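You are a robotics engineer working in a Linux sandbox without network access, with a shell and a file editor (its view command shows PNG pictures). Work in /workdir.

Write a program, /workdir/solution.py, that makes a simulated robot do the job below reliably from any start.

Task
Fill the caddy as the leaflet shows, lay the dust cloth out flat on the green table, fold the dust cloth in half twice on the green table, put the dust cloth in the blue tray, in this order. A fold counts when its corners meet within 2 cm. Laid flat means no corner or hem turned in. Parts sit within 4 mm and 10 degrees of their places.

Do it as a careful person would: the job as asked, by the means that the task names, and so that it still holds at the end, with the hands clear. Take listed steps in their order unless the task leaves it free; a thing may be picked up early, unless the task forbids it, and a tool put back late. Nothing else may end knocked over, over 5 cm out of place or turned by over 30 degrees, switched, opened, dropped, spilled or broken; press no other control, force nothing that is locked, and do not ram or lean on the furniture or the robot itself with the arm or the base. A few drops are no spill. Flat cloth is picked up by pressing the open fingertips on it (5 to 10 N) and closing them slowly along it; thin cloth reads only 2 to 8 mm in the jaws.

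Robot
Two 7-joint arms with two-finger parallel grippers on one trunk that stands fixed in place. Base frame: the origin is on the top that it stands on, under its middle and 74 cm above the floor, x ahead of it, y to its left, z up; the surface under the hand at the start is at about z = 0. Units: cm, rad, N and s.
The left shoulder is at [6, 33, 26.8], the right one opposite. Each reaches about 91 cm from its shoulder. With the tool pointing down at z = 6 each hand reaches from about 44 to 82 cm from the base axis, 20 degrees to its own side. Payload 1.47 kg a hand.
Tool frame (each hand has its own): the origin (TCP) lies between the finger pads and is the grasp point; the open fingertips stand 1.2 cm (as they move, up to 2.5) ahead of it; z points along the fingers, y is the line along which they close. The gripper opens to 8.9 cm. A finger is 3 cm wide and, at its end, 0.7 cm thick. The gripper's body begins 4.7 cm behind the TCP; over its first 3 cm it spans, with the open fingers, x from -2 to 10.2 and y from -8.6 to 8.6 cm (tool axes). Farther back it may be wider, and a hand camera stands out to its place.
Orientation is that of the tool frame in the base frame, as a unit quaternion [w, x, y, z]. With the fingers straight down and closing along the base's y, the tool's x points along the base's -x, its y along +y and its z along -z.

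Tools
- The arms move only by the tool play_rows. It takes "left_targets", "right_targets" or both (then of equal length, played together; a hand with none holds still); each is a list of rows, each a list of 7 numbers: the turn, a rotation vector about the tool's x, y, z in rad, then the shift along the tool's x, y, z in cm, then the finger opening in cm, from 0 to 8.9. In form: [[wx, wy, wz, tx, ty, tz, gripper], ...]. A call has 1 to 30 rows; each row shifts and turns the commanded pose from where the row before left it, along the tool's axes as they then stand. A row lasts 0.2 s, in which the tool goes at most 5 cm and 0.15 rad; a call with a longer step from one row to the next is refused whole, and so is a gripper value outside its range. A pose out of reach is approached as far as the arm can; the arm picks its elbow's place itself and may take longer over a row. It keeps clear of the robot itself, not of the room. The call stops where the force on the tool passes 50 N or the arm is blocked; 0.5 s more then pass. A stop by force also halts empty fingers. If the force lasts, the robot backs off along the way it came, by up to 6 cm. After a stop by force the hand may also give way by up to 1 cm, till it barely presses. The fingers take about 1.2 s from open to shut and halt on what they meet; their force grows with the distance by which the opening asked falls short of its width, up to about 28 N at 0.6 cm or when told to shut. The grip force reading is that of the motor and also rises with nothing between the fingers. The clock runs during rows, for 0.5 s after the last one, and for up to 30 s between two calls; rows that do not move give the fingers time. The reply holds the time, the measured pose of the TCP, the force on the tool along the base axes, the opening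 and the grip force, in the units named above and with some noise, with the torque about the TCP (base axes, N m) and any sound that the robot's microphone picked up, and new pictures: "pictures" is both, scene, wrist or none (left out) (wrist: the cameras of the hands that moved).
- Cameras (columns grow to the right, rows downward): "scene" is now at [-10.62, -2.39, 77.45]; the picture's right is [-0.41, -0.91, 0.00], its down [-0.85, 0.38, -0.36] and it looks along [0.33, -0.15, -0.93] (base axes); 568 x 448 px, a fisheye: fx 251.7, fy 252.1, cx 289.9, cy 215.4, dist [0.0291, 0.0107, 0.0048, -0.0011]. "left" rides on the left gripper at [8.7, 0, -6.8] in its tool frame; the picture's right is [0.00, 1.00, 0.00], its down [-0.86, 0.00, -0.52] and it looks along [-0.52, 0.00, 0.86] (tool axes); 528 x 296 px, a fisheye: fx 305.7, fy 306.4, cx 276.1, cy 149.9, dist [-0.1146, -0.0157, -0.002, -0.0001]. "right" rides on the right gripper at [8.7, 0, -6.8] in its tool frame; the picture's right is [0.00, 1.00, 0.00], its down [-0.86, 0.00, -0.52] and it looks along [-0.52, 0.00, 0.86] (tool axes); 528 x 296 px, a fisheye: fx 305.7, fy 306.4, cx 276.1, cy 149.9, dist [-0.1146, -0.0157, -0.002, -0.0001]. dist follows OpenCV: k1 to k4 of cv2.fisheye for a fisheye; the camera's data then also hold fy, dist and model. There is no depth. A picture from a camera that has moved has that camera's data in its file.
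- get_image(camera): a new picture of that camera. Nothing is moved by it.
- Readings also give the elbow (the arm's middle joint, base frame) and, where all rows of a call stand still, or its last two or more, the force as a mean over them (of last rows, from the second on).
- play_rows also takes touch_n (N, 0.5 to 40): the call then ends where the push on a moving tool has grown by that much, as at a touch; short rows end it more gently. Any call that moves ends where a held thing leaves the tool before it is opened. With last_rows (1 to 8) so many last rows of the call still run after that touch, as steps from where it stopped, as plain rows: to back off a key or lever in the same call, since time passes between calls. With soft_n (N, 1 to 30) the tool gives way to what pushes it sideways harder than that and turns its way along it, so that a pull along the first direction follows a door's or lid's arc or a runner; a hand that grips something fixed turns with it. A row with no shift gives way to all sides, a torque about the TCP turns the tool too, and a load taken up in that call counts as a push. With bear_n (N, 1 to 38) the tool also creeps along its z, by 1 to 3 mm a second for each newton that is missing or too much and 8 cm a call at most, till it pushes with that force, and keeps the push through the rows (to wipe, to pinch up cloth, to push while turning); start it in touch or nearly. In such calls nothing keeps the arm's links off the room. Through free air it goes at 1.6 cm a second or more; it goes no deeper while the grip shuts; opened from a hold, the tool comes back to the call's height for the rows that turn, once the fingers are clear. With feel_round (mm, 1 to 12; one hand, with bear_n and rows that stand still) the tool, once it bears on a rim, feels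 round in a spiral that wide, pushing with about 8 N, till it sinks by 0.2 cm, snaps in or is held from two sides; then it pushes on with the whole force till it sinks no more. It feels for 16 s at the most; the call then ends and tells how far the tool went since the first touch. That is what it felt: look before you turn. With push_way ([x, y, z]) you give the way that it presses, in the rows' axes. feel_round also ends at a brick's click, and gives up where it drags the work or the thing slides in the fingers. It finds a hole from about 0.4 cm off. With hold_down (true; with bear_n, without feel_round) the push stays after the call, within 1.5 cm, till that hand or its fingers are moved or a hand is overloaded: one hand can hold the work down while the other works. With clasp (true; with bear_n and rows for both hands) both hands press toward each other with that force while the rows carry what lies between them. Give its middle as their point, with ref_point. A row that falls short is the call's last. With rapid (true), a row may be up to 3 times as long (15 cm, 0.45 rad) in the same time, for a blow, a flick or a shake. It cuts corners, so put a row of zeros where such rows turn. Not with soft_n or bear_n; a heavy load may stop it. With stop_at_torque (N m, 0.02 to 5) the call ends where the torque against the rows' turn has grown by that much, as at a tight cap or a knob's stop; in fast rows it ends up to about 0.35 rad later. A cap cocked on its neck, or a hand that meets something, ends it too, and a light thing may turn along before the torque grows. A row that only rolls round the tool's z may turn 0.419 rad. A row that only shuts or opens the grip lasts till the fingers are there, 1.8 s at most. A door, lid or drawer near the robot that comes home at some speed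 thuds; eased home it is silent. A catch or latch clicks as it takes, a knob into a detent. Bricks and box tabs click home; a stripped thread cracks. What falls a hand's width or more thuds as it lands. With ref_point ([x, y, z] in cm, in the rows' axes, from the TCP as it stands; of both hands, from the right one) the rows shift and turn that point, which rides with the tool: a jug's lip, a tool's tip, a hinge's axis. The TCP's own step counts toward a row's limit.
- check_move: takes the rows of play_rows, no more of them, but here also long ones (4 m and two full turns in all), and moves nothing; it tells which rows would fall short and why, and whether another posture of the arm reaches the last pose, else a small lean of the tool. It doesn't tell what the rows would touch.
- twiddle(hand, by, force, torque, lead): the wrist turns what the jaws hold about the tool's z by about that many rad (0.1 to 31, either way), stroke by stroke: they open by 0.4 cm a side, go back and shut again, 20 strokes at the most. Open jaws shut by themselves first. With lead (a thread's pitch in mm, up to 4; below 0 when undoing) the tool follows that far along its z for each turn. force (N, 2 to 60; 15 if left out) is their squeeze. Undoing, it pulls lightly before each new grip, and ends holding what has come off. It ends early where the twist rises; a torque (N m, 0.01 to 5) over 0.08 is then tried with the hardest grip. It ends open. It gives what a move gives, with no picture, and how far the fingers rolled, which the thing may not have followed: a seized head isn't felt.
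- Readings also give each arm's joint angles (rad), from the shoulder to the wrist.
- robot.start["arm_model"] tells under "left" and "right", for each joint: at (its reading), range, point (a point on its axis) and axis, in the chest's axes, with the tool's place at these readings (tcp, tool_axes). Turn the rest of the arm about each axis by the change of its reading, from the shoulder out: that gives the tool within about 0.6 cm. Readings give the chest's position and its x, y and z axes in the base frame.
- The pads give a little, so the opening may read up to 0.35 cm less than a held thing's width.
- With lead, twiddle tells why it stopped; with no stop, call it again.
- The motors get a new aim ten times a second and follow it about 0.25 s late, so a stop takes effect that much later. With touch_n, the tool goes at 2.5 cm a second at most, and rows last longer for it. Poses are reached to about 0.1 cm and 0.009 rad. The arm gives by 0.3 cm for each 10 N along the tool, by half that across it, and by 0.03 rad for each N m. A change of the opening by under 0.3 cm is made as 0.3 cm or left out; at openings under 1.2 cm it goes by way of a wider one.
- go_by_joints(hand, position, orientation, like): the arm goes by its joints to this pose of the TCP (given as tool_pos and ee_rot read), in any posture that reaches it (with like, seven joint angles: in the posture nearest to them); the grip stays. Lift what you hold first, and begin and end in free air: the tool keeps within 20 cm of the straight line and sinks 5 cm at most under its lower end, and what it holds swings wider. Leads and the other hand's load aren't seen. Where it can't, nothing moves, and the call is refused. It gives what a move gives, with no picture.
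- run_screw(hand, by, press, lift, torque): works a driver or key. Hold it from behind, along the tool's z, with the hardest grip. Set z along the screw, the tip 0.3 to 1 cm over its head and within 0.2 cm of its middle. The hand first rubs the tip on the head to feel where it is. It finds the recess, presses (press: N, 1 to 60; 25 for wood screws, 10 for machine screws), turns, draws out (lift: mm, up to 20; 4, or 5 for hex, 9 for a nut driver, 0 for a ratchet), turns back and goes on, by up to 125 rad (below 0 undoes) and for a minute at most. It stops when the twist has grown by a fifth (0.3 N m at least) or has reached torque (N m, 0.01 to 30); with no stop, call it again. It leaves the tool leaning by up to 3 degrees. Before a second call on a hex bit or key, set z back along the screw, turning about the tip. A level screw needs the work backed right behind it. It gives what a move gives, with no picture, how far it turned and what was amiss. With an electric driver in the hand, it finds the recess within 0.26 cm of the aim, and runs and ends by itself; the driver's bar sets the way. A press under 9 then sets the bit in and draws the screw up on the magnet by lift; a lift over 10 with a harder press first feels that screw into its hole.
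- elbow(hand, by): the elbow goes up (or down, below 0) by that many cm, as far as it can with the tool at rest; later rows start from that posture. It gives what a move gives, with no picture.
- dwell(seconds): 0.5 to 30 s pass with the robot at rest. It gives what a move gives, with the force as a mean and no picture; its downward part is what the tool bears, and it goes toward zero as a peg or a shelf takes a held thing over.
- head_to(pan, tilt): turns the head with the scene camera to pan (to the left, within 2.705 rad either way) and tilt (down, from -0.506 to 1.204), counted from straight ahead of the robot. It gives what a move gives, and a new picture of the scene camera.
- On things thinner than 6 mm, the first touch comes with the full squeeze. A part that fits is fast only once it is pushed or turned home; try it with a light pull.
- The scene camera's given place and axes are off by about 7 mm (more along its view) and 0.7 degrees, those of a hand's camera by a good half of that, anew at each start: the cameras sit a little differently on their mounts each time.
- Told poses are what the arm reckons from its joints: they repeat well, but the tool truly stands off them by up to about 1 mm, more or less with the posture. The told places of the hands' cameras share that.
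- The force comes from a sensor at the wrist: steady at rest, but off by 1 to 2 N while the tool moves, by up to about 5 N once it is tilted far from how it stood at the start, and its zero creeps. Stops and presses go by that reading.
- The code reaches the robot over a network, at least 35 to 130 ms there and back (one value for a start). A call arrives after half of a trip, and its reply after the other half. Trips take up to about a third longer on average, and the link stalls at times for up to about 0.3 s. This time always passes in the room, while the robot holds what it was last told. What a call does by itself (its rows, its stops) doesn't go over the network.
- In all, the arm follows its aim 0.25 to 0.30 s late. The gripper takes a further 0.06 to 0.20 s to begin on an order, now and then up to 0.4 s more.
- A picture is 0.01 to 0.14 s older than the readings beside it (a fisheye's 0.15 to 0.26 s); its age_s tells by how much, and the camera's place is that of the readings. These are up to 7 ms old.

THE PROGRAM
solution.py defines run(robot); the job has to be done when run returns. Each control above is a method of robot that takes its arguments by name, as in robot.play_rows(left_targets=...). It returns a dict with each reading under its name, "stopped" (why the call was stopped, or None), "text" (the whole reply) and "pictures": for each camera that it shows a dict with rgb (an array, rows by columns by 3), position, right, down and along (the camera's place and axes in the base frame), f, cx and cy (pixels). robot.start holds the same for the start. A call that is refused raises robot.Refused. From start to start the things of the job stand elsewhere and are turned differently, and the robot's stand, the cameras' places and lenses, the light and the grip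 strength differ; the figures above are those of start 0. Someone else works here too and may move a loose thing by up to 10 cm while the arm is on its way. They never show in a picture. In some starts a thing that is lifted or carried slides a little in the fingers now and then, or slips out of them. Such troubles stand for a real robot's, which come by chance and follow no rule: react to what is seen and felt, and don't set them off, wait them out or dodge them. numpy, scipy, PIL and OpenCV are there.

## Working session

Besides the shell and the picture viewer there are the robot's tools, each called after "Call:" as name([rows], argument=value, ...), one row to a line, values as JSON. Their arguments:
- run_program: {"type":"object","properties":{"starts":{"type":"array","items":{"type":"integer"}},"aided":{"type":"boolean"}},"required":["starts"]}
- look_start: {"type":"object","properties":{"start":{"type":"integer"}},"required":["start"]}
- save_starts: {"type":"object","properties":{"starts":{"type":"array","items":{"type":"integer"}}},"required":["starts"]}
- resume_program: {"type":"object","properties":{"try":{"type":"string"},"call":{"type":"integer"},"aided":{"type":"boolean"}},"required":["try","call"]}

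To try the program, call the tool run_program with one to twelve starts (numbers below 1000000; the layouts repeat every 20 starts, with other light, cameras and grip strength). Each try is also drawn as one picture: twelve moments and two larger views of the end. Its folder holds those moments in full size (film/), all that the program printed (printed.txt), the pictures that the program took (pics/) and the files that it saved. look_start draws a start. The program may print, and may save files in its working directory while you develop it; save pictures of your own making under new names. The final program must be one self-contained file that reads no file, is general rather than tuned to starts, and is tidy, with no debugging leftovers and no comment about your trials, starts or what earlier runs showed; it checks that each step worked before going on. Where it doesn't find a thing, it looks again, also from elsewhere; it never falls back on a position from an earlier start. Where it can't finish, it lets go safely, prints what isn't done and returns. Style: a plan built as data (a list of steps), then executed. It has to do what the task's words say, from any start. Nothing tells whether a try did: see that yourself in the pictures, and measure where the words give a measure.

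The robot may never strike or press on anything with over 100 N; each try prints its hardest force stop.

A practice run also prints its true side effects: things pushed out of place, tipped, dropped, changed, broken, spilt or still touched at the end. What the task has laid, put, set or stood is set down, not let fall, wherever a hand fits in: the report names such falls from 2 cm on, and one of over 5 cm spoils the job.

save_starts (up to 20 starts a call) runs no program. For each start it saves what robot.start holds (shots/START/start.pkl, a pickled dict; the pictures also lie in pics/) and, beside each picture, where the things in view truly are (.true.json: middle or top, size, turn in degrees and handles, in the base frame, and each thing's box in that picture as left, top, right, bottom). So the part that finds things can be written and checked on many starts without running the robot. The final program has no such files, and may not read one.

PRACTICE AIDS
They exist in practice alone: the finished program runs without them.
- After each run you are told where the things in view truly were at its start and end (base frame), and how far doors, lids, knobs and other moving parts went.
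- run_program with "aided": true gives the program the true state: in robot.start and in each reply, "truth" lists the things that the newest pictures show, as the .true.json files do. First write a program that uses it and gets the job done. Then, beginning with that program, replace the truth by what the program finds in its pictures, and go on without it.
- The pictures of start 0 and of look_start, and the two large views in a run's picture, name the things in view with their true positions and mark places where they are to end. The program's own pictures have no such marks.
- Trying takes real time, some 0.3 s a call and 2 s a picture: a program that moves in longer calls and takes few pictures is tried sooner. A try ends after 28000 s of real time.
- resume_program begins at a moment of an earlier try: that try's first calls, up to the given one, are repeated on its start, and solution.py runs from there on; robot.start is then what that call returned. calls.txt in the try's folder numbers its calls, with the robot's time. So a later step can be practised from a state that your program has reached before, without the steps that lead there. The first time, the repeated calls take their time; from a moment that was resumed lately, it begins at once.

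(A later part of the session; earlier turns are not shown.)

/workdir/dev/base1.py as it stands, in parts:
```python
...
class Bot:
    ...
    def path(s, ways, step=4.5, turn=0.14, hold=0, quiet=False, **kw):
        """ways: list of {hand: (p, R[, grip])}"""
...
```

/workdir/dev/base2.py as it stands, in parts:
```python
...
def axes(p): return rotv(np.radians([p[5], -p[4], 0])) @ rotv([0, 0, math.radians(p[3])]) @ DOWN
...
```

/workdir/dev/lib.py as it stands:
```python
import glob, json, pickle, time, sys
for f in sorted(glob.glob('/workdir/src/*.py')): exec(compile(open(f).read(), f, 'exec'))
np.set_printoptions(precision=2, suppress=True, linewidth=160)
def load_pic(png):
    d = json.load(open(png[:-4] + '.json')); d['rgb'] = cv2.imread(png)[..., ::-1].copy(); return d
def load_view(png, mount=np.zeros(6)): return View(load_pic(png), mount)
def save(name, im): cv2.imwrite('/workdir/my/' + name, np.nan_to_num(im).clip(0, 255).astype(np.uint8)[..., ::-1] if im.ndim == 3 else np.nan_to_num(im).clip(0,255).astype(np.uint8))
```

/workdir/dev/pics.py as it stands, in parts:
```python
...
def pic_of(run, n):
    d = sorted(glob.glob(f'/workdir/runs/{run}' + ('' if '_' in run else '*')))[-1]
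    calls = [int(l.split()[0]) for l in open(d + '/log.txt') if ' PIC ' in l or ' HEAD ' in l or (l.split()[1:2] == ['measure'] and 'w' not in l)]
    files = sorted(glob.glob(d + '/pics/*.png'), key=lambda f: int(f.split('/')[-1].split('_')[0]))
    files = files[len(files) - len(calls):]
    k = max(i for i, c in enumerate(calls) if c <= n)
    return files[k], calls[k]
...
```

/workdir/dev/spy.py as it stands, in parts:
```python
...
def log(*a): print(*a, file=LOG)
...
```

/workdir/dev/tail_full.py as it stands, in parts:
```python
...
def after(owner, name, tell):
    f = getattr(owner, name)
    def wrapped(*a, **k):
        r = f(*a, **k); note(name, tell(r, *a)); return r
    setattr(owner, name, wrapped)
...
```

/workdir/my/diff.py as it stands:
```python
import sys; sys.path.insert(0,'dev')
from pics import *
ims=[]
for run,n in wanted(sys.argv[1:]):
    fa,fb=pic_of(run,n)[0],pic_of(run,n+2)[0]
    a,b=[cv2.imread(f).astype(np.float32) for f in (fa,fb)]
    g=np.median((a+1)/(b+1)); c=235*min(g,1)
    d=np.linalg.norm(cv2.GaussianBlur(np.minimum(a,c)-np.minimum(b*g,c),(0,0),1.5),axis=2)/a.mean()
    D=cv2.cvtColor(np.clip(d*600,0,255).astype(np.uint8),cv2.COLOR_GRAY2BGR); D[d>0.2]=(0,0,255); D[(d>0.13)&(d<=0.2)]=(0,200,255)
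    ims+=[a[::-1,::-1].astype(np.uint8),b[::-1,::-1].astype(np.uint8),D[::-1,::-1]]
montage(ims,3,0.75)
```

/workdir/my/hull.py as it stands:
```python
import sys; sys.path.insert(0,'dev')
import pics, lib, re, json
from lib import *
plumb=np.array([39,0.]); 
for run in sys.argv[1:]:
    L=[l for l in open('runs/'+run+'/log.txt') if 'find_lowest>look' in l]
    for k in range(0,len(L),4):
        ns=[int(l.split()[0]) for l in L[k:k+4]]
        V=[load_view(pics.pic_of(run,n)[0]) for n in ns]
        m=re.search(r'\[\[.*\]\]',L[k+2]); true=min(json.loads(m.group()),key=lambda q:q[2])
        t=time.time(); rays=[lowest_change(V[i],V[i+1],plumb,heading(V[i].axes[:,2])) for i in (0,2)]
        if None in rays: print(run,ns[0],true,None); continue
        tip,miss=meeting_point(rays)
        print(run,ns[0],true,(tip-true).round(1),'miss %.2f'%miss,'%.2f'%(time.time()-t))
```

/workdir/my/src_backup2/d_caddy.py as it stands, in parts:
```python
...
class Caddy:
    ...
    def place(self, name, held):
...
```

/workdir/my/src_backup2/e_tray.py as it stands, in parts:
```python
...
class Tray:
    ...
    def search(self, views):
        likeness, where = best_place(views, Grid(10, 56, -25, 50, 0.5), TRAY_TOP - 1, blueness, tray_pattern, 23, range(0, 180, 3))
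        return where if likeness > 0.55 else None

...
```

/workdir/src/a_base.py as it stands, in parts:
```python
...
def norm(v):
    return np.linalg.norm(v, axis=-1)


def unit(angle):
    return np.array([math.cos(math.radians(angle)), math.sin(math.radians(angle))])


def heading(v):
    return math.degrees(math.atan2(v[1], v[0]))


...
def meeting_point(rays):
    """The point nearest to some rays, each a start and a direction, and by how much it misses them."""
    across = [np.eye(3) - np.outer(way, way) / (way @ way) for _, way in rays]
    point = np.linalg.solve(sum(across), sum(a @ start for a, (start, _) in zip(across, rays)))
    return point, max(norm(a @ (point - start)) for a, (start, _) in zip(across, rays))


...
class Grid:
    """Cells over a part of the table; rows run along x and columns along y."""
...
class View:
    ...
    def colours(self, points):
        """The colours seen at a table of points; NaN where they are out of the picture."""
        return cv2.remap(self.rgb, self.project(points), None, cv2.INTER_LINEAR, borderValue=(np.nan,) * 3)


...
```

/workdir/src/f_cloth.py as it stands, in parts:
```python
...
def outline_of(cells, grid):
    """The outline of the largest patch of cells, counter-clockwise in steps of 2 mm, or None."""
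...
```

View /workdir/my/a.png

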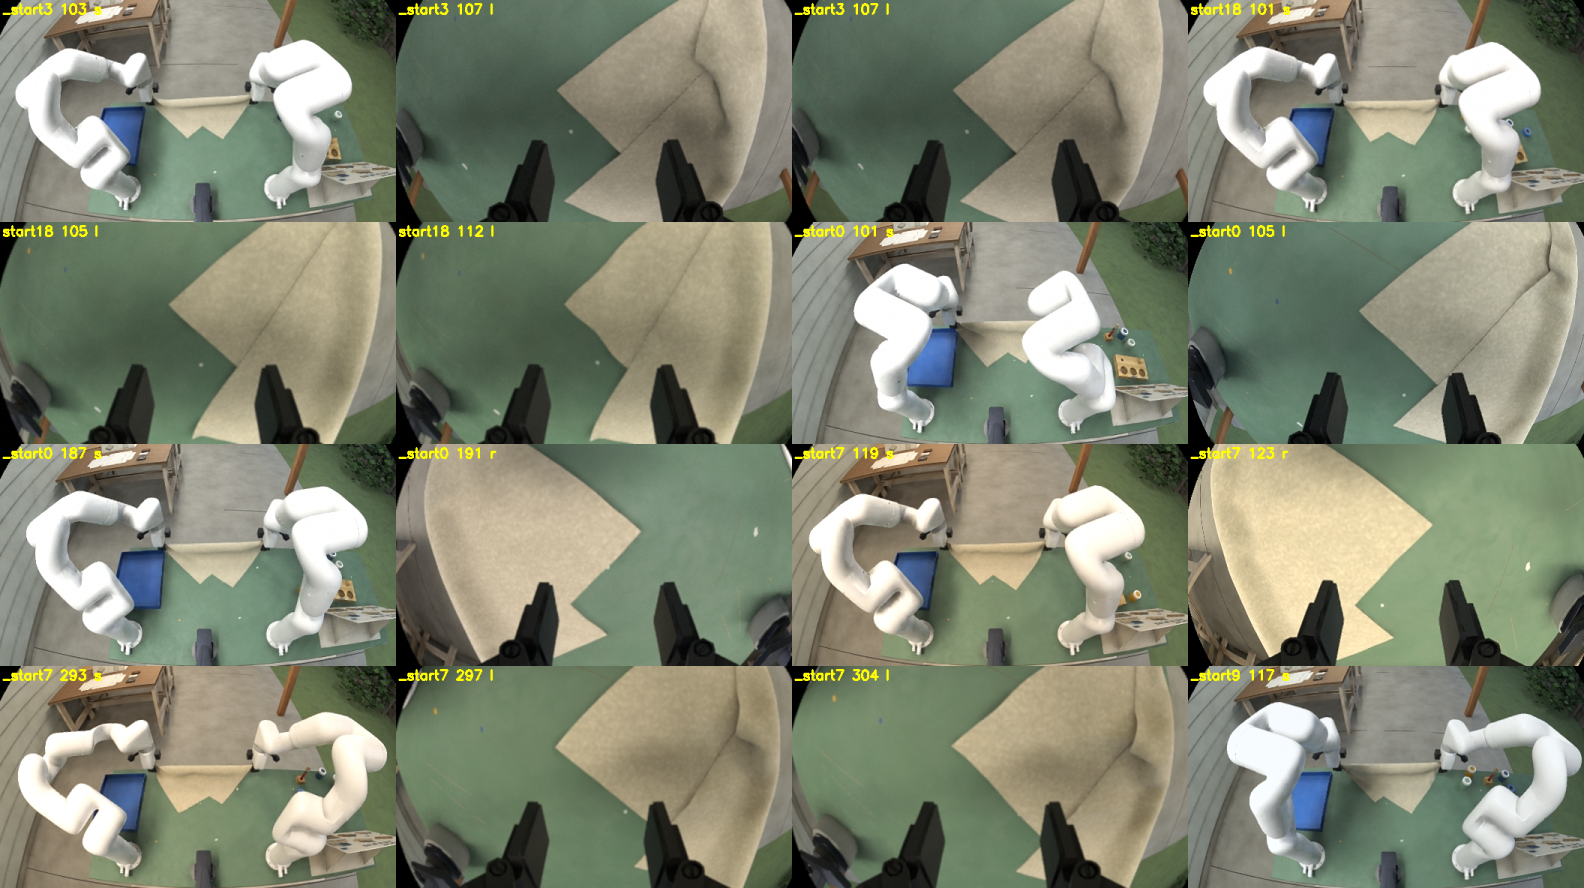

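```bash
cd /workdir; cat > dev/elbows.py <<'E'
import re,sys,glob,numpy as np,collections
# clearance of right upper arm / forearm from the leaflet's top corner region
worst=collections.defaultdict(list)
for d in sorted(sum([glob.glob('/workdir/runs/'+a+'*') for a in sys.argv[1:]],[])):
    for l in open(d+'/log.txt'):
        m=re.search(r' r\[([^\]]*)\] F\S* w\S* e\[([^\]]*)\]',l)
        if not m: continue
        p=np.array(m.group(1).split(','),float); e=np.array(m.group(2).split(','),float)
        seg=np.linspace((6,-33,26.8),e,30)
        top=np.linspace((3,-48,26.5),(3,-90,26.5),60)
        gap=np.linalg.norm(seg[:,None]-top[None],axis=2).min()
        worst[l.split()[1].split('>',1)[-1] if 0 else '>'.join(l.split()[1].split('>')[-2:])].append((round(gap,1),d.split('/')[-1],l.split()[0],p[:4].tolist(),e.tolist()))
for k,v in sorted(worst.items(),key=lambda kv:min(kv[1])[0]):
    if min(v)[0]<12.5: print(k,len(v),sum(x[0]<12.5 for x in v),min(v))
E
python3 dev/elbows.py 047 051; grep -h leaflet shots/*/pics/*scene*.true.json | head -0; python3 - <<'E'
import json,glob
for s in range(20):
    for f in glob.glob(f'/workdir/shots/{s}/pics/*.true.json'):
        t=[x for x in (lambda j:j if isinstance(j,list) else j.get('things',j))(json.load(open(f))) if x['name']=='leaflet']
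        if t: print(s,t[0].get('middle'),end='; '); break
E
```

```text
set_down>aside 24 2 (np.float64(5.6), '051_start3', '131', [27.9, -35.3, 27.9, 120.2], [-2.0, -60.0, 37.0])
aside 13 1 (np.float64(6.2), '051_start0', '313', [30.0, -48.0, 31.9, 155.0], [-5.0, -59.0, 37.0])
inspect>aside 4 1 (np.float64(6.2), '051_start0', '289', [30.1, -47.9, 31.9, 155.0], [-5.0, -59.0, 37.0])
set_down>fingers 24 2 (np.float64(6.3), '051_start3', '125', [27.5, -32.7, 27.0, 111.8], [-2.0, -59.0, 38.0])
let_go>fingers 89 2 (np.float64(6.3), '051_start3', '129', [27.5, -32.7, 27.0, 111.8], [-2.0, -59.0, 38.0])
set_down>let_go 24 2 (np.float64(6.3), '051_start3', '130', [27.5, -32.7, 27.0, 111.8], [-2.0, -59.0, 38.0])
lay_outward>aside 24 4 (np.float64(6.3), '051_start3', '124', [27.5, -32.7, 27.0, 111.8], [-2.0, -59.0, 38.0])
smooth>drag 95 2 (np.float64(11.0), '047_start13', '476', [23.2, -20.2, 13.8, 225.2], [2.0, -54.0, 48.0])
take_diagonal>catch_lowest 60 2 (np.float64(11.0), '051_start0', '180', [31.2, -12.3, 23.5, 100.2], [3.0, -54.0, 48.0])
lay_flat>take_long_edge 32 1 (np.float64(11.5), '051_start0', '185', [19.9, -30.0, 27.4, 89.8], [-7.0, -51.0, 47.0])
is_flat>aside 19 2 (np.float64(11.5), '047_start13', '477', [30.0, -48.2, 32.0, 154.6], [-10.0, -50.0, 45.0])
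lay_inward>let_go 12 3 (np.float64(11.6), '051_start18', '121', [24.0, -19.5, 14.0, 67.3], [0.0, -52.0, 49.0])
lay_flat>lay_outward 40 2 (np.float64(11.7), '047_start13', '464', [18.3, -18.1, 35.0, 224.9], [5.0, -53.0, 49.0])
stow>pick 91 1 (np.float64(12.3), '047_start0', '33', [47.5, -72.6, 5.7, 156.0], [14.0, -53.0, 47.0])
pick>fingers 30 1 (np.float64(12.3), '047_start0', '34', [47.5, -72.6, 5.7, 156.0], [14.0, -53.0, 47.0])
take_diagonal>stretch 68 1 (np.float64(12.3), '051_start0', '184', [33.9, -30.7, 30.6, 90.0], [-4.0, -50.0, 50.0])
0 None; 1 None; 2 None; 3 None; 4 None; 5 None; 6 None; 7 None; 8 None; 9 None; 10 None; 11 None; 12 None; 13 None; 14 None; 15 None; 16 None; 17 None; 18 None; 19 None; 
```

```bash
cd /workdir; python3 - <<'E'
import pickle,numpy as np
st=pickle.load(open('shots/0/start.pkl','rb'))
for h in ('left','right'):
    print(h); 
    m=st['arm_model'][h]
    for k,v in m.items() if isinstance(m,dict) else enumerate(m): print('  ',k,v)
E
sed -n '86,100p' runs/051_start3/log.txt | grep -v PIC | cut -c1-230;  sed -n '100,125p' runs/051_start9/log.txt | grep -v PIC| cut -c1-230
```

```text
left
   at [0.44296, 0.18064, 0.29618, 1.57708, -0.05358, 1.39155, -2.39843]
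   range [[-3.05433, 3.05433], [-2.02458, 2.05949], [-3.05433, 3.05433], [-0.05236, 3.15905], [-3.05433, 3.05433], [-1.65806, 3.10669], [-3.05433, 3.05433]]
   point [[6.0, 33.0, 0.0], [6.0, 33.0, 0.0], [10.76, 30.74, 28.83], [14.56, 27.24, 27.92], [40.65, 3.78, 29.44], [40.65, 3.78, 29.44], [46.24, -1.37, 19.74]]
   axis [[0.0, 0.0, -1.0], [0.4287, 0.9035, 0.0], [-0.1623, 0.077, -0.9837], [0.6694, 0.741, -0.0524], [-0.7239, 0.6666, 0.1781], [0.6774, 0.7356, 0.0002], [-0.0003, -0.0001, 1.0]]
   slides [False, False, False, False, False, False, False]
   tcp [46.25, -1.37, 4.76]
   tool_axes [[-1.0, 0.001, -0.0003], [0.001, 1.0, 0.0001], [0.0003, 0.0001, -1.0]]
right
   at [-1.51041, -0.26162, -0.03351, 1.95966, -0.00838, 1.44374, 1.59959]
   range [[-3.05433, 3.05433], [-2.02458, 2.05949], [-3.05433, 3.05433], [-0.05236, 3.15905], [-3.05433, 3.05433], [-1.65806, 3.10669], [-3.05433, 3.05433]]
   point [[6.0, -33.0, 0.0], [6.0, -33.0, 0.0], [5.54, -25.44, 28.31], [5.67, -30.51, 29.66], [6.62, -65.45, 33.0], [6.62, -65.45, 33.0], [6.84, -73.04, 23.3]]
   axis [[0.0, 0.0, 1.0], [0.9982, 0.0604, 0.0], [-0.0156, 0.2582, 0.966], [0.9996, 0.028, 0.0087], [0.0288, -0.9915, -0.127], [0.9996, 0.029, 0.0003], [0.0003, 0.0003, -1.0]]
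   slides [False, False, False, False, False, False, False]
   tcp [6.85, -73.04, 8.32]
   tool_axes [[-1.0, -0.0002, -0.0003], [-0.0002, 1.0, 0.0003], [0.0003, 0.0003, -1.0]]
87 lay_flat>take_long_edge>take_diagonal>catch_lowest>find_lowest t170 l[37.6,1.6,60.5,65.3,39.2,-38.6] F[1.3,-0.3,-0.0] w0.2 e[-5,38,54] 
89 lay_flat>take_long_edge>take_diagonal>catch_lowest>find_lowest t173 r[37.5,-17.9,23.1,84.9,4.5,52.1] F[0.1,-0.2,0.1] w8.84 e[-2,-25,54] 
91 lay_flat>take_long_edge>take_diagonal>catch_lowest>find_lowest t176 l[37.5,1.5,67.4,65.1,38.8,-39.4] F[1.3,-0.4,0.0] w0.2 e[-3,37,55] 
93 lay_flat>take_long_edge>take_diagonal>catch_lowest t178 r[34.9,-11.1,20.1,99.8,-13.9,78.5] F[0.2,-0.2,-0.1] w8.84 e[11,-33,56] 
94 lay_flat>take_long_edge>take_diagonal>catch_lowest t180 r[32.7,1.6,20.2,99.7,-13.8,78.5] F[0.1,-0.5,-0.1] w8.84 e[10,-31,56] 
95 lay_flat>take_long_edge>take_diagonal>catch_lowest>fingers t182 r[32.7,1.6,20.1,100.1,-13.8,78.8] F[0.4,-0.1,-0.0] w0.2 e[10,-31,56] 
96 lay_flat>take_long_edge>take_diagonal>catch_lowest t186 l[37.5,11.6,31.9,65.5,39.2,-38.7] F[1.3,-0.6,0.3] w0.2 e[-9,47,48] r[32.7,-8.5,24.1,100.1,-13.8,78.8] F[-0.2,-0.3,-0.4] w0.2 e[5,-30,56] 
97 lay_flat>take_long_edge>take_diagonal>stretch t192 l[34.2,12.4,30.7,256.4,2.4,-2.7] F[-0.3,-0.1,0.0] w0.2 e[-8,23,51] r[33.8,-12.2,30.2,90.3,-0.8,5.0] F[0.3,0.0,0.0] w0.2 e[-8,-19,49] 
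98 lay_flat>take_long_edge>take_diagonal>stretch t194 l[34.0,12.5,30.7,269.7,0.1,-0.2] F[-0.5,-0.4,-0.2] w0.2 e[-8,21,50] r[34.0,-12.5,30.6,89.8,-0.3,-0.3] F[0.0,0.0,-0.2] w0.2 e[-8,-18,49] 
99 lay_flat>take_long_edge>take_diagonal>stretch t200 l[34.0,24.5,30.6,270.1,0.1,0.1] F[-0.4,-0.9,-0.1] w0.2 e[-8,21,50] r[33.9,-24.5,30.7,90.0,0.2,0.3] F[0.5,0.4,-0.4] w0.2 e[-8,-19,49] 
100 lay_flat>take_long_edge>take_diagonal>stretch t202 l[34.0,26.1,30.6,270.1,0.2,0.0] F[-0.3,-2.2,0.0] w0.2 e[-8,22,50] r[33.9,-26.1,30.6,90.0,0.2,0.3] F[0.0,1.8,0.0] w0.2 e[-8,-19,49] 
100 lay_flat>take_long_edge>take_diagonal>catch_lowest>find_lowest t189 r[51.6,-12.6,23.0,135.0,-36.8,37.0] F[-0.4,-0.5,0.4] w8.84 e[26,-36,49] 
102 lay_flat>take_long_edge>take_diagonal>catch_lowest>find_lowest t192 l[37.4,1.5,60.5,105.1,39.2,-39.4] F[1.2,-0.4,-3.3] w0.2 e[14,49,50] 
104 lay_flat>take_long_edge>take_diagonal>catch_lowest>find_lowest t195 r[37.4,-17.9,23.0,85.2,4.6,51.6] F[-0.5,-0.4,0.1] w8.84 e[-2,-27,55] 
106 lay_flat>take_long_edge>take_diagonal>catch_lowest>find_lowest t198 l[37.4,1.4,67.5,105.2,39.4,-38.8] F[0.9,-0.2,-3.1] w0.2 e[13,46,53] 
108 lay_flat>take_long_edge>take_diagonal>catch_lowest t200 r[37.8,-1.9,18.6,120.0,-39.9,69.7] F[-0.4,-0.6,0.4] w8.84 e[21,-34,52] 
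109 lay_flat>take_long_edge>take_diagonal>catch_lowest t202 r[31.4,9.4,18.6,120.0,-40.1,69.1] F[-0.1,-0.5,0.5] w8.84 e[20,-31,53] 
110 lay_flat>take_long_edge>take_diagonal>catch_lowest>fingers t205 r[31.3,9.4,18.5,120.0,-40.1,69.1] F[-0.3,-0.8,0.4] w0.2 e[20,-31,53] 
111 lay_flat>take_long_edge>take_diagonal>catch_lowest t208 l[37.2,11.5,30.5,105.5,39.2,-38.7] F[1.3,-0.2,-2.8] w0.2 e[6,62,35] r[31.4,-0.7,22.6,120.3,-40.3,68.9] F[-0.1,-0.4,0.2] w0.2 e[14,-32,56] 
112 lay_flat>take_long_edge>take_diagonal>stretch t214 l[34.1,12.5,30.5,269.8,-0.0,-0.0] F[-0.1,-0.2,0.2] w0.2 e[5,44,55] r[33.9,-12.5,30.6,89.7,-0.1,0.1] F[-0.3,-0.4,-0.8] w0.2 e[-7,-23,52] 
113 lay_flat>take_long_edge>take_diagonal>stretch t221 l[34.1,24.5,30.5,269.8,-0.0,-0.0] F[-0.3,-0.3,0.0] w0.2 e[1,51,50] r[33.9,-24.5,30.5,90.2,-0.1,0.1] F[-0.4,0.5,-0.7] w0.2 e[-9,-24,51] 
114 lay_flat>take_long_edge>take_diagonal>stretch t222 l[34.1,26.1,30.5,269.7,-0.2,0.0] F[-0.4,-0.8,-0.3] w0.2 e[0,51,50] r[33.9,-26.2,30.5,90.2,-0.1,0.1] F[-0.6,0.6,-0.8] w0.2 e[-8,-24,51] 
115 lay_flat>take_long_edge t225 l[19.7,25.3,27.5,270.2,-14.3,8.1] F[-0.5,0.2,0.7] w0.2 e[-3,53,47] r[19.7,-25.2,27.6,90.0,-14.5,-8.1] F[-0.7,0.2,-1.0] w0.2 e[-16,-23,45] 
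116 lay_flat>take_long_edge t230 l[48.9,25.6,6.5,269.9,-0.2,0.4] F[-0.1,0.1,0.5] w0.2 e[14,23,54] r[48.8,-25.6,6.5,90.0,-0.2,-0.1] F[-0.5,-0.2,-0.6] w0.2 e[17,-38,54] 
118 lay_flat>take_long_edge>let_go>fingers t232 r[48.8,-25.6,6.4,90.0,-0.4,-0.1] F[-0.6,-0.2,-0.5] w5.58 e[17,-38,54] 
119 lay_flat>take_long_edge>let_go t233 r[48.7,-25.7,14.0,90.0,-0.2,-0.1] F[0.0,-0.5,-1.0] w5.58 e[11,-32,56] 
120 lay_flat>take_long_edge>pinch_tip t235 r[31.2,-8.7,13.0,100.9,-0.0,-0.0] F[-0.4,-0.1,-0.7] w5.58 e[-5,-24,53] 
122 lay_flat>take_long_edge>pinch_tip>squeeze t236 r[31.3,-9.1,5.0,105.9,-0.1,-0.3] F[-0.3,-0.6,-0.6] w5.58 e[4,-24,55] 
123 lay_flat>take_long_edge>pinch_tip>squeeze t238 r[31.3,-9.0,3.2,105.8,0.1,0.2] F[0.2,0.0,-0.6] w5.58 e[5,-24,55] 
124 lay_flat>take_long_edge>pinch_tip>squeeze t246 r[31.4,-8.9,2.7,105.8,0.0,0.6] F[-1.3,-1.0,6.4] w0.2 e[6,-23,55] 
125 lay_flat>take_long_edge>stretch t250 l[40.0,14.0,34.6,300.9,0.1,-0.1] F[-0.2,-0.3,0.4] w0.2 e[7,41,55] r[39.8,-14.0,34.4,135.0,-0.2,-0.4] F[-0.5,-0.6,-1.0] w0.14 e[0,-28,55] 
```

```bash
cd /workdir; grep "is_flat.*PIC" runs/051_start7/log.txt | cut -c1-200;  python3 my/hull.py 051_start{0,3,7,9,18,6}; python3 dev/pics.py 1 3 051s7:133,164,196,228 051s9:229 051s0:232
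```

```text
164 lay_flat>is_flat>from_above>outline>look PIC left [[20.8,-22.5,0.1],[52.2,-22.5,0.1],[52.7,22.0,0.1],[21.7,22.6,1.1]] 1.0 1.1
196 lay_flat>is_flat>from_above>outline>look PIC left [[20.9,-22.7,0.1],[52.2,-22.7,0.1],[52.7,21.9,0.1],[21.7,22.5,1.1]] 1.0 1.1
228 lay_flat>is_flat>from_above>outline>look PIC left [[20.7,-22.9,0.1],[52.2,-22.7,0.1],[52.9,21.9,0.1],[21.5,22.3,1.1]] 1.0 1.1
051_start0 65 [44.9, 1.7, 11.9] [-1.  -0.6  0.8] miss 0.54 0.03
051_start0 84 [34.3, -3.6, 10.7] [-0.3 -0.6 -0.1] miss 0.14 0.03
051_start0 142 [45.3, -10.5, 13.3] [-3.2 -5.2  3.2] miss 2.14 0.03
051_start0 151 [43.0, -9.9, 11.4] [-0.4  0.3  1.2] miss 0.30 0.03
051_start0 170 [31.1, -2.1, 9.5] [ 0.1 -0.8  1.1] miss 0.48 0.03
051_start3 66 [45.0, 3.5, 12.5] [0.6 0.2 0.8] miss 0.54 0.03
051_start3 86 [33.2, 1.4, 9.8] [-0.1 -1.9  2.2] miss 1.55 0.03
051_start7 64 [45.6, 7.7, 16.0] [-1.  -0.7 -0.6] miss 0.01 0.04
051_start7 84 [34.3, 4.2, 9.7] [ 1.7 -2.9  3.6] miss 2.73 0.03
051_start7 93 [32.7, 3.8, 8.7] [ 2.2 -3.2  4. ] miss 2.69 0.04
051_start7 102 [34.8, 2.4, 11.1] [-0.7 -0.3 -0.1] miss 0.06 0.03
051_start7 257 [40.7, 1.3, 12.3] [-0.3  0.1  2.5] miss 2.34 0.04
051_start7 276 [38.3, 1.4, 10.8] [-0.1  0.1 -0.1] miss 0.04 0.03
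051_start9 64 [44.6, 4.3, 8.2] [0.6 1.2 0. ] miss 1.33 0.04
051_start9 73 [42.8, 5.8, 8.3] [ 1.4  1.  -1.4] miss 1.38 0.03
051_start9 92 [38.5, 10.4, 11.0] [-11.5  16.   -6.1] miss 0.29 0.03
051_start9 101 [33.6, 8.9, 9.8] [-2.5  0.2 -0.5] miss 0.59 0.03
051_start9 157 [38.5, -5.5, 19.3] [-0.6  0.8  0.2] miss 0.11 0.04
051_start9 176 [40.1, -5.0, 17.0] [-2.6  2.3 -0.4] miss 0.55 0.03
051_start9 198 [44.1, 1.9, 11.2] [ 0.3 -0.5  0.5] miss 0.39 0.04
051_start18 64 [43.2, 4.9, 11.7] [ 0.8 -0.4 -0. ] miss 0.11 0.03
051_start18 84 [35.0, -0.6, 8.6] [-0.3 -0.3  0.3] miss 0.11 0.04
051_start6 96 [30.9, -4.1, 26.8] [ 3.5  3.  -1.2] miss 0.23 0.03
051_start6 109 [28.8, -2.2, 25.4] [ 3.4  4.2 -1.9] miss 0.62 0.03
051_start6 122 [33.3, -4.5, 28.7] [ 2.6  6.1 -3. ] miss 1.08 0.03
051_start6 135 [30.6, -3.5, 26.8] [ 3.6  2.5 -1.2] miss 0.18 0.04
```

View /workdir/my/a.png

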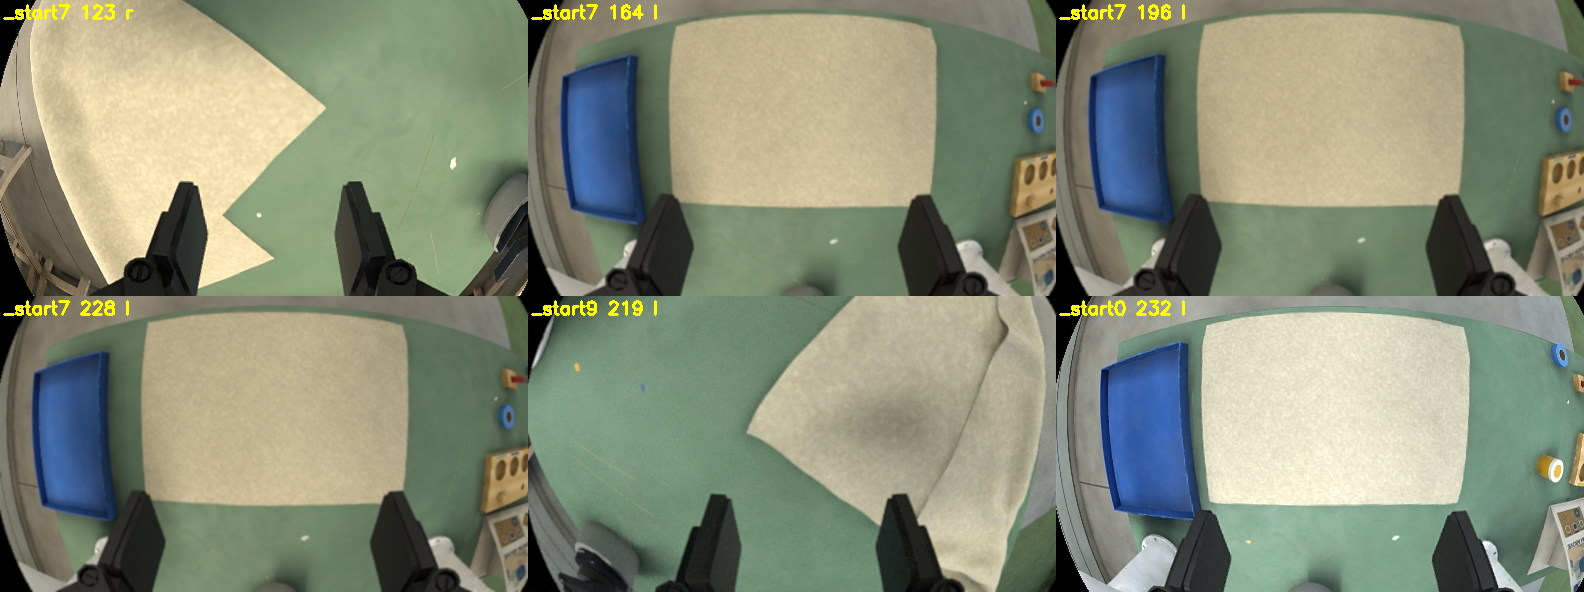

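```bash
cd /workdir; cat > my/hull2.py <<'E'
import sys; sys.path.insert(0,'dev')
import pics, lib, re, json, os
from lib import *
def lc(before, after, xy, way, th, k, regrow):
    def upright_plane(places):
        return np.concatenate([xy + places[..., 1:] * unit(way + 90), places[..., :1]], -1)
    grid = Grid(1, 36, -17, 17, 0.15)
    gain = np.median((before.rgb + 1) / (after.rgb + 1))
    old, new = (np.minimum(view.colours(upright_plane(grid.xy)) * factor, 235 * min(gain, 1)) for view, factor in ((before, 1), (after, gain)))
    change = norm(cv2.GaussianBlur(np.nan_to_num(new - old), (0, 0), 1.0))
    changed = cv2.morphologyEx((change > th * before.rgb.mean()).astype(np.uint8), cv2.MORPH_CLOSE, np.ones((3, 3)))
    outline = outline_of(cv2.morphologyEx(changed, cv2.MORPH_OPEN, np.ones((3, k))), grid)
    if outline is None: return None
    low = outline[outline[:, 0] < outline[:, 0].min() + 0.3].mean(0)
    if regrow:
        o2 = outline_of(changed * ((np.abs(grid.xy[...,1]-low[1]) < regrow)&(grid.xy[...,0]>low[0]-5)), grid)
        if o2 is not None: low = o2[o2[:, 0] < o2[:, 0].min() + 0.3].mean(0)
    return after.place, upright_plane(low) - after.place
cases=[]
for run in sorted(glob.glob('runs/05[01]_*')):
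    run=run[5:]
    L=[l for l in open('runs/'+run+'/log.txt') if 'find_lowest>look' in l]
    for k in range(0,len(L),4):
        ns=[int(l.split()[0]) for l in L[k:k+4]]
        true=min(json.loads(re.search(r'\[\[.*\]\]',L[k+2]).group()),key=lambda q:q[2])
        if true[2]<25: cases.append((run,ns[0],[load_view(pics.pic_of(run,n)[0]) for n in ns],true))
print(len(cases))
for th,k,rg in [(.16,7,0),(.16,1,0),(.2,1,0),(.16,9,2.5),(.2,9,2.5),(.25,9,2.5),(.2,11,3.5),(.13,11,2.5)]:
    bad=[];rej=[];E=[]
    for run,n,V,true in cases:
        ways=[heading(V[i].axes[:,2]) for i in (0,2)]
        plumb=V[0].place[:2]+unit(ways[0])*28.7
        rays=[lc(V[i],V[i+1],plumb,w,th,k,rg) for i,w in zip((0,2),ways)]
        if None in rays: rej.append((run[2:],n)); continue
        tip,miss=meeting_point(rays); e=norm(tip-true)
        if miss>1.2 or norm(tip[:2]-plumb)>15: rej.append('%s:%d'%(run[2:].replace('_start','s'),n))
        elif e>2.5: bad.append('%s:%d=%.1f'%(run[2:].replace('_start','s'),n,e))
        else: E.append(tip-true)
    print(th,k,rg,'rej',rej,'bad',bad,np.mean(E,0),np.std(E,0))
E
python3 my/hull2.py; python3 my/diff.py 051s9:92,96,64,68
```

```text
38
0.16 7 0 rej ['1s0:142', '1s3:86', '1s7:84', '1s7:93', '1s7:257', '1s9:64', '1s9:73', '1s9:92'] bad ['0s3:16=2.9', '1s9:101=2.8', '1s9:176=3.5'] [-0.11 -0.18  0.46] [0.58 0.61 0.54]
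0.16 1 0 rej ['1s0:142', '1s9:92'] bad ['0s7:48=7.9', '1s9:73=2.5', '1s9:176=5.8'] [-0.09 -0.2   0.03] [0.46 0.55 0.36]
0.2 1 0 rej ['0s7:48', '1s0:142'] bad ['0s9:61=3.0'] [-0.12 -0.15  0.05] [0.45 0.58 0.36]
0.16 9 2.5 rej ['1s0:142', '1s7:276', '1s9:92'] bad ['0s7:48=3.1', '1s9:176=2.9'] [-0.1  -0.19  0.01] [0.47 0.57 0.51]
0.2 9 2.5 rej ['1s0:142', '1s7:257'] bad ['0s9:61=3.1', '1s7:276=11.7', '1s9:176=3.7'] [-0.14 -0.07  0.11] [0.47 0.71 0.36]
0.25 9 2.5 rej ['0s3:28', '1s0:142', '1s7:84', '1s7:257'] bad ['0s0:40=2.8', '1s7:276=11.5', '1s9:176=3.7'] [-0.16 -0.16  0.24] [0.48 0.62 0.52]
0.2 11 3.5 rej ['0s7:48', '1s0:142', '1s7:257'] bad ['0s9:61=3.1', '1s7:276=11.3'] [-0.13 -0.12  0.09] [0.47 0.56 0.36]
0.13 11 2.5 rej ['1s0:142', '1s7:257', '1s7:276', '1s9:92'] bad ['0s7:48=3.1', '1s9:73=3.7', '1s9:176=2.5'] [-0.09 -0.18 -0.01] [0.48 0.52 0.33]
```

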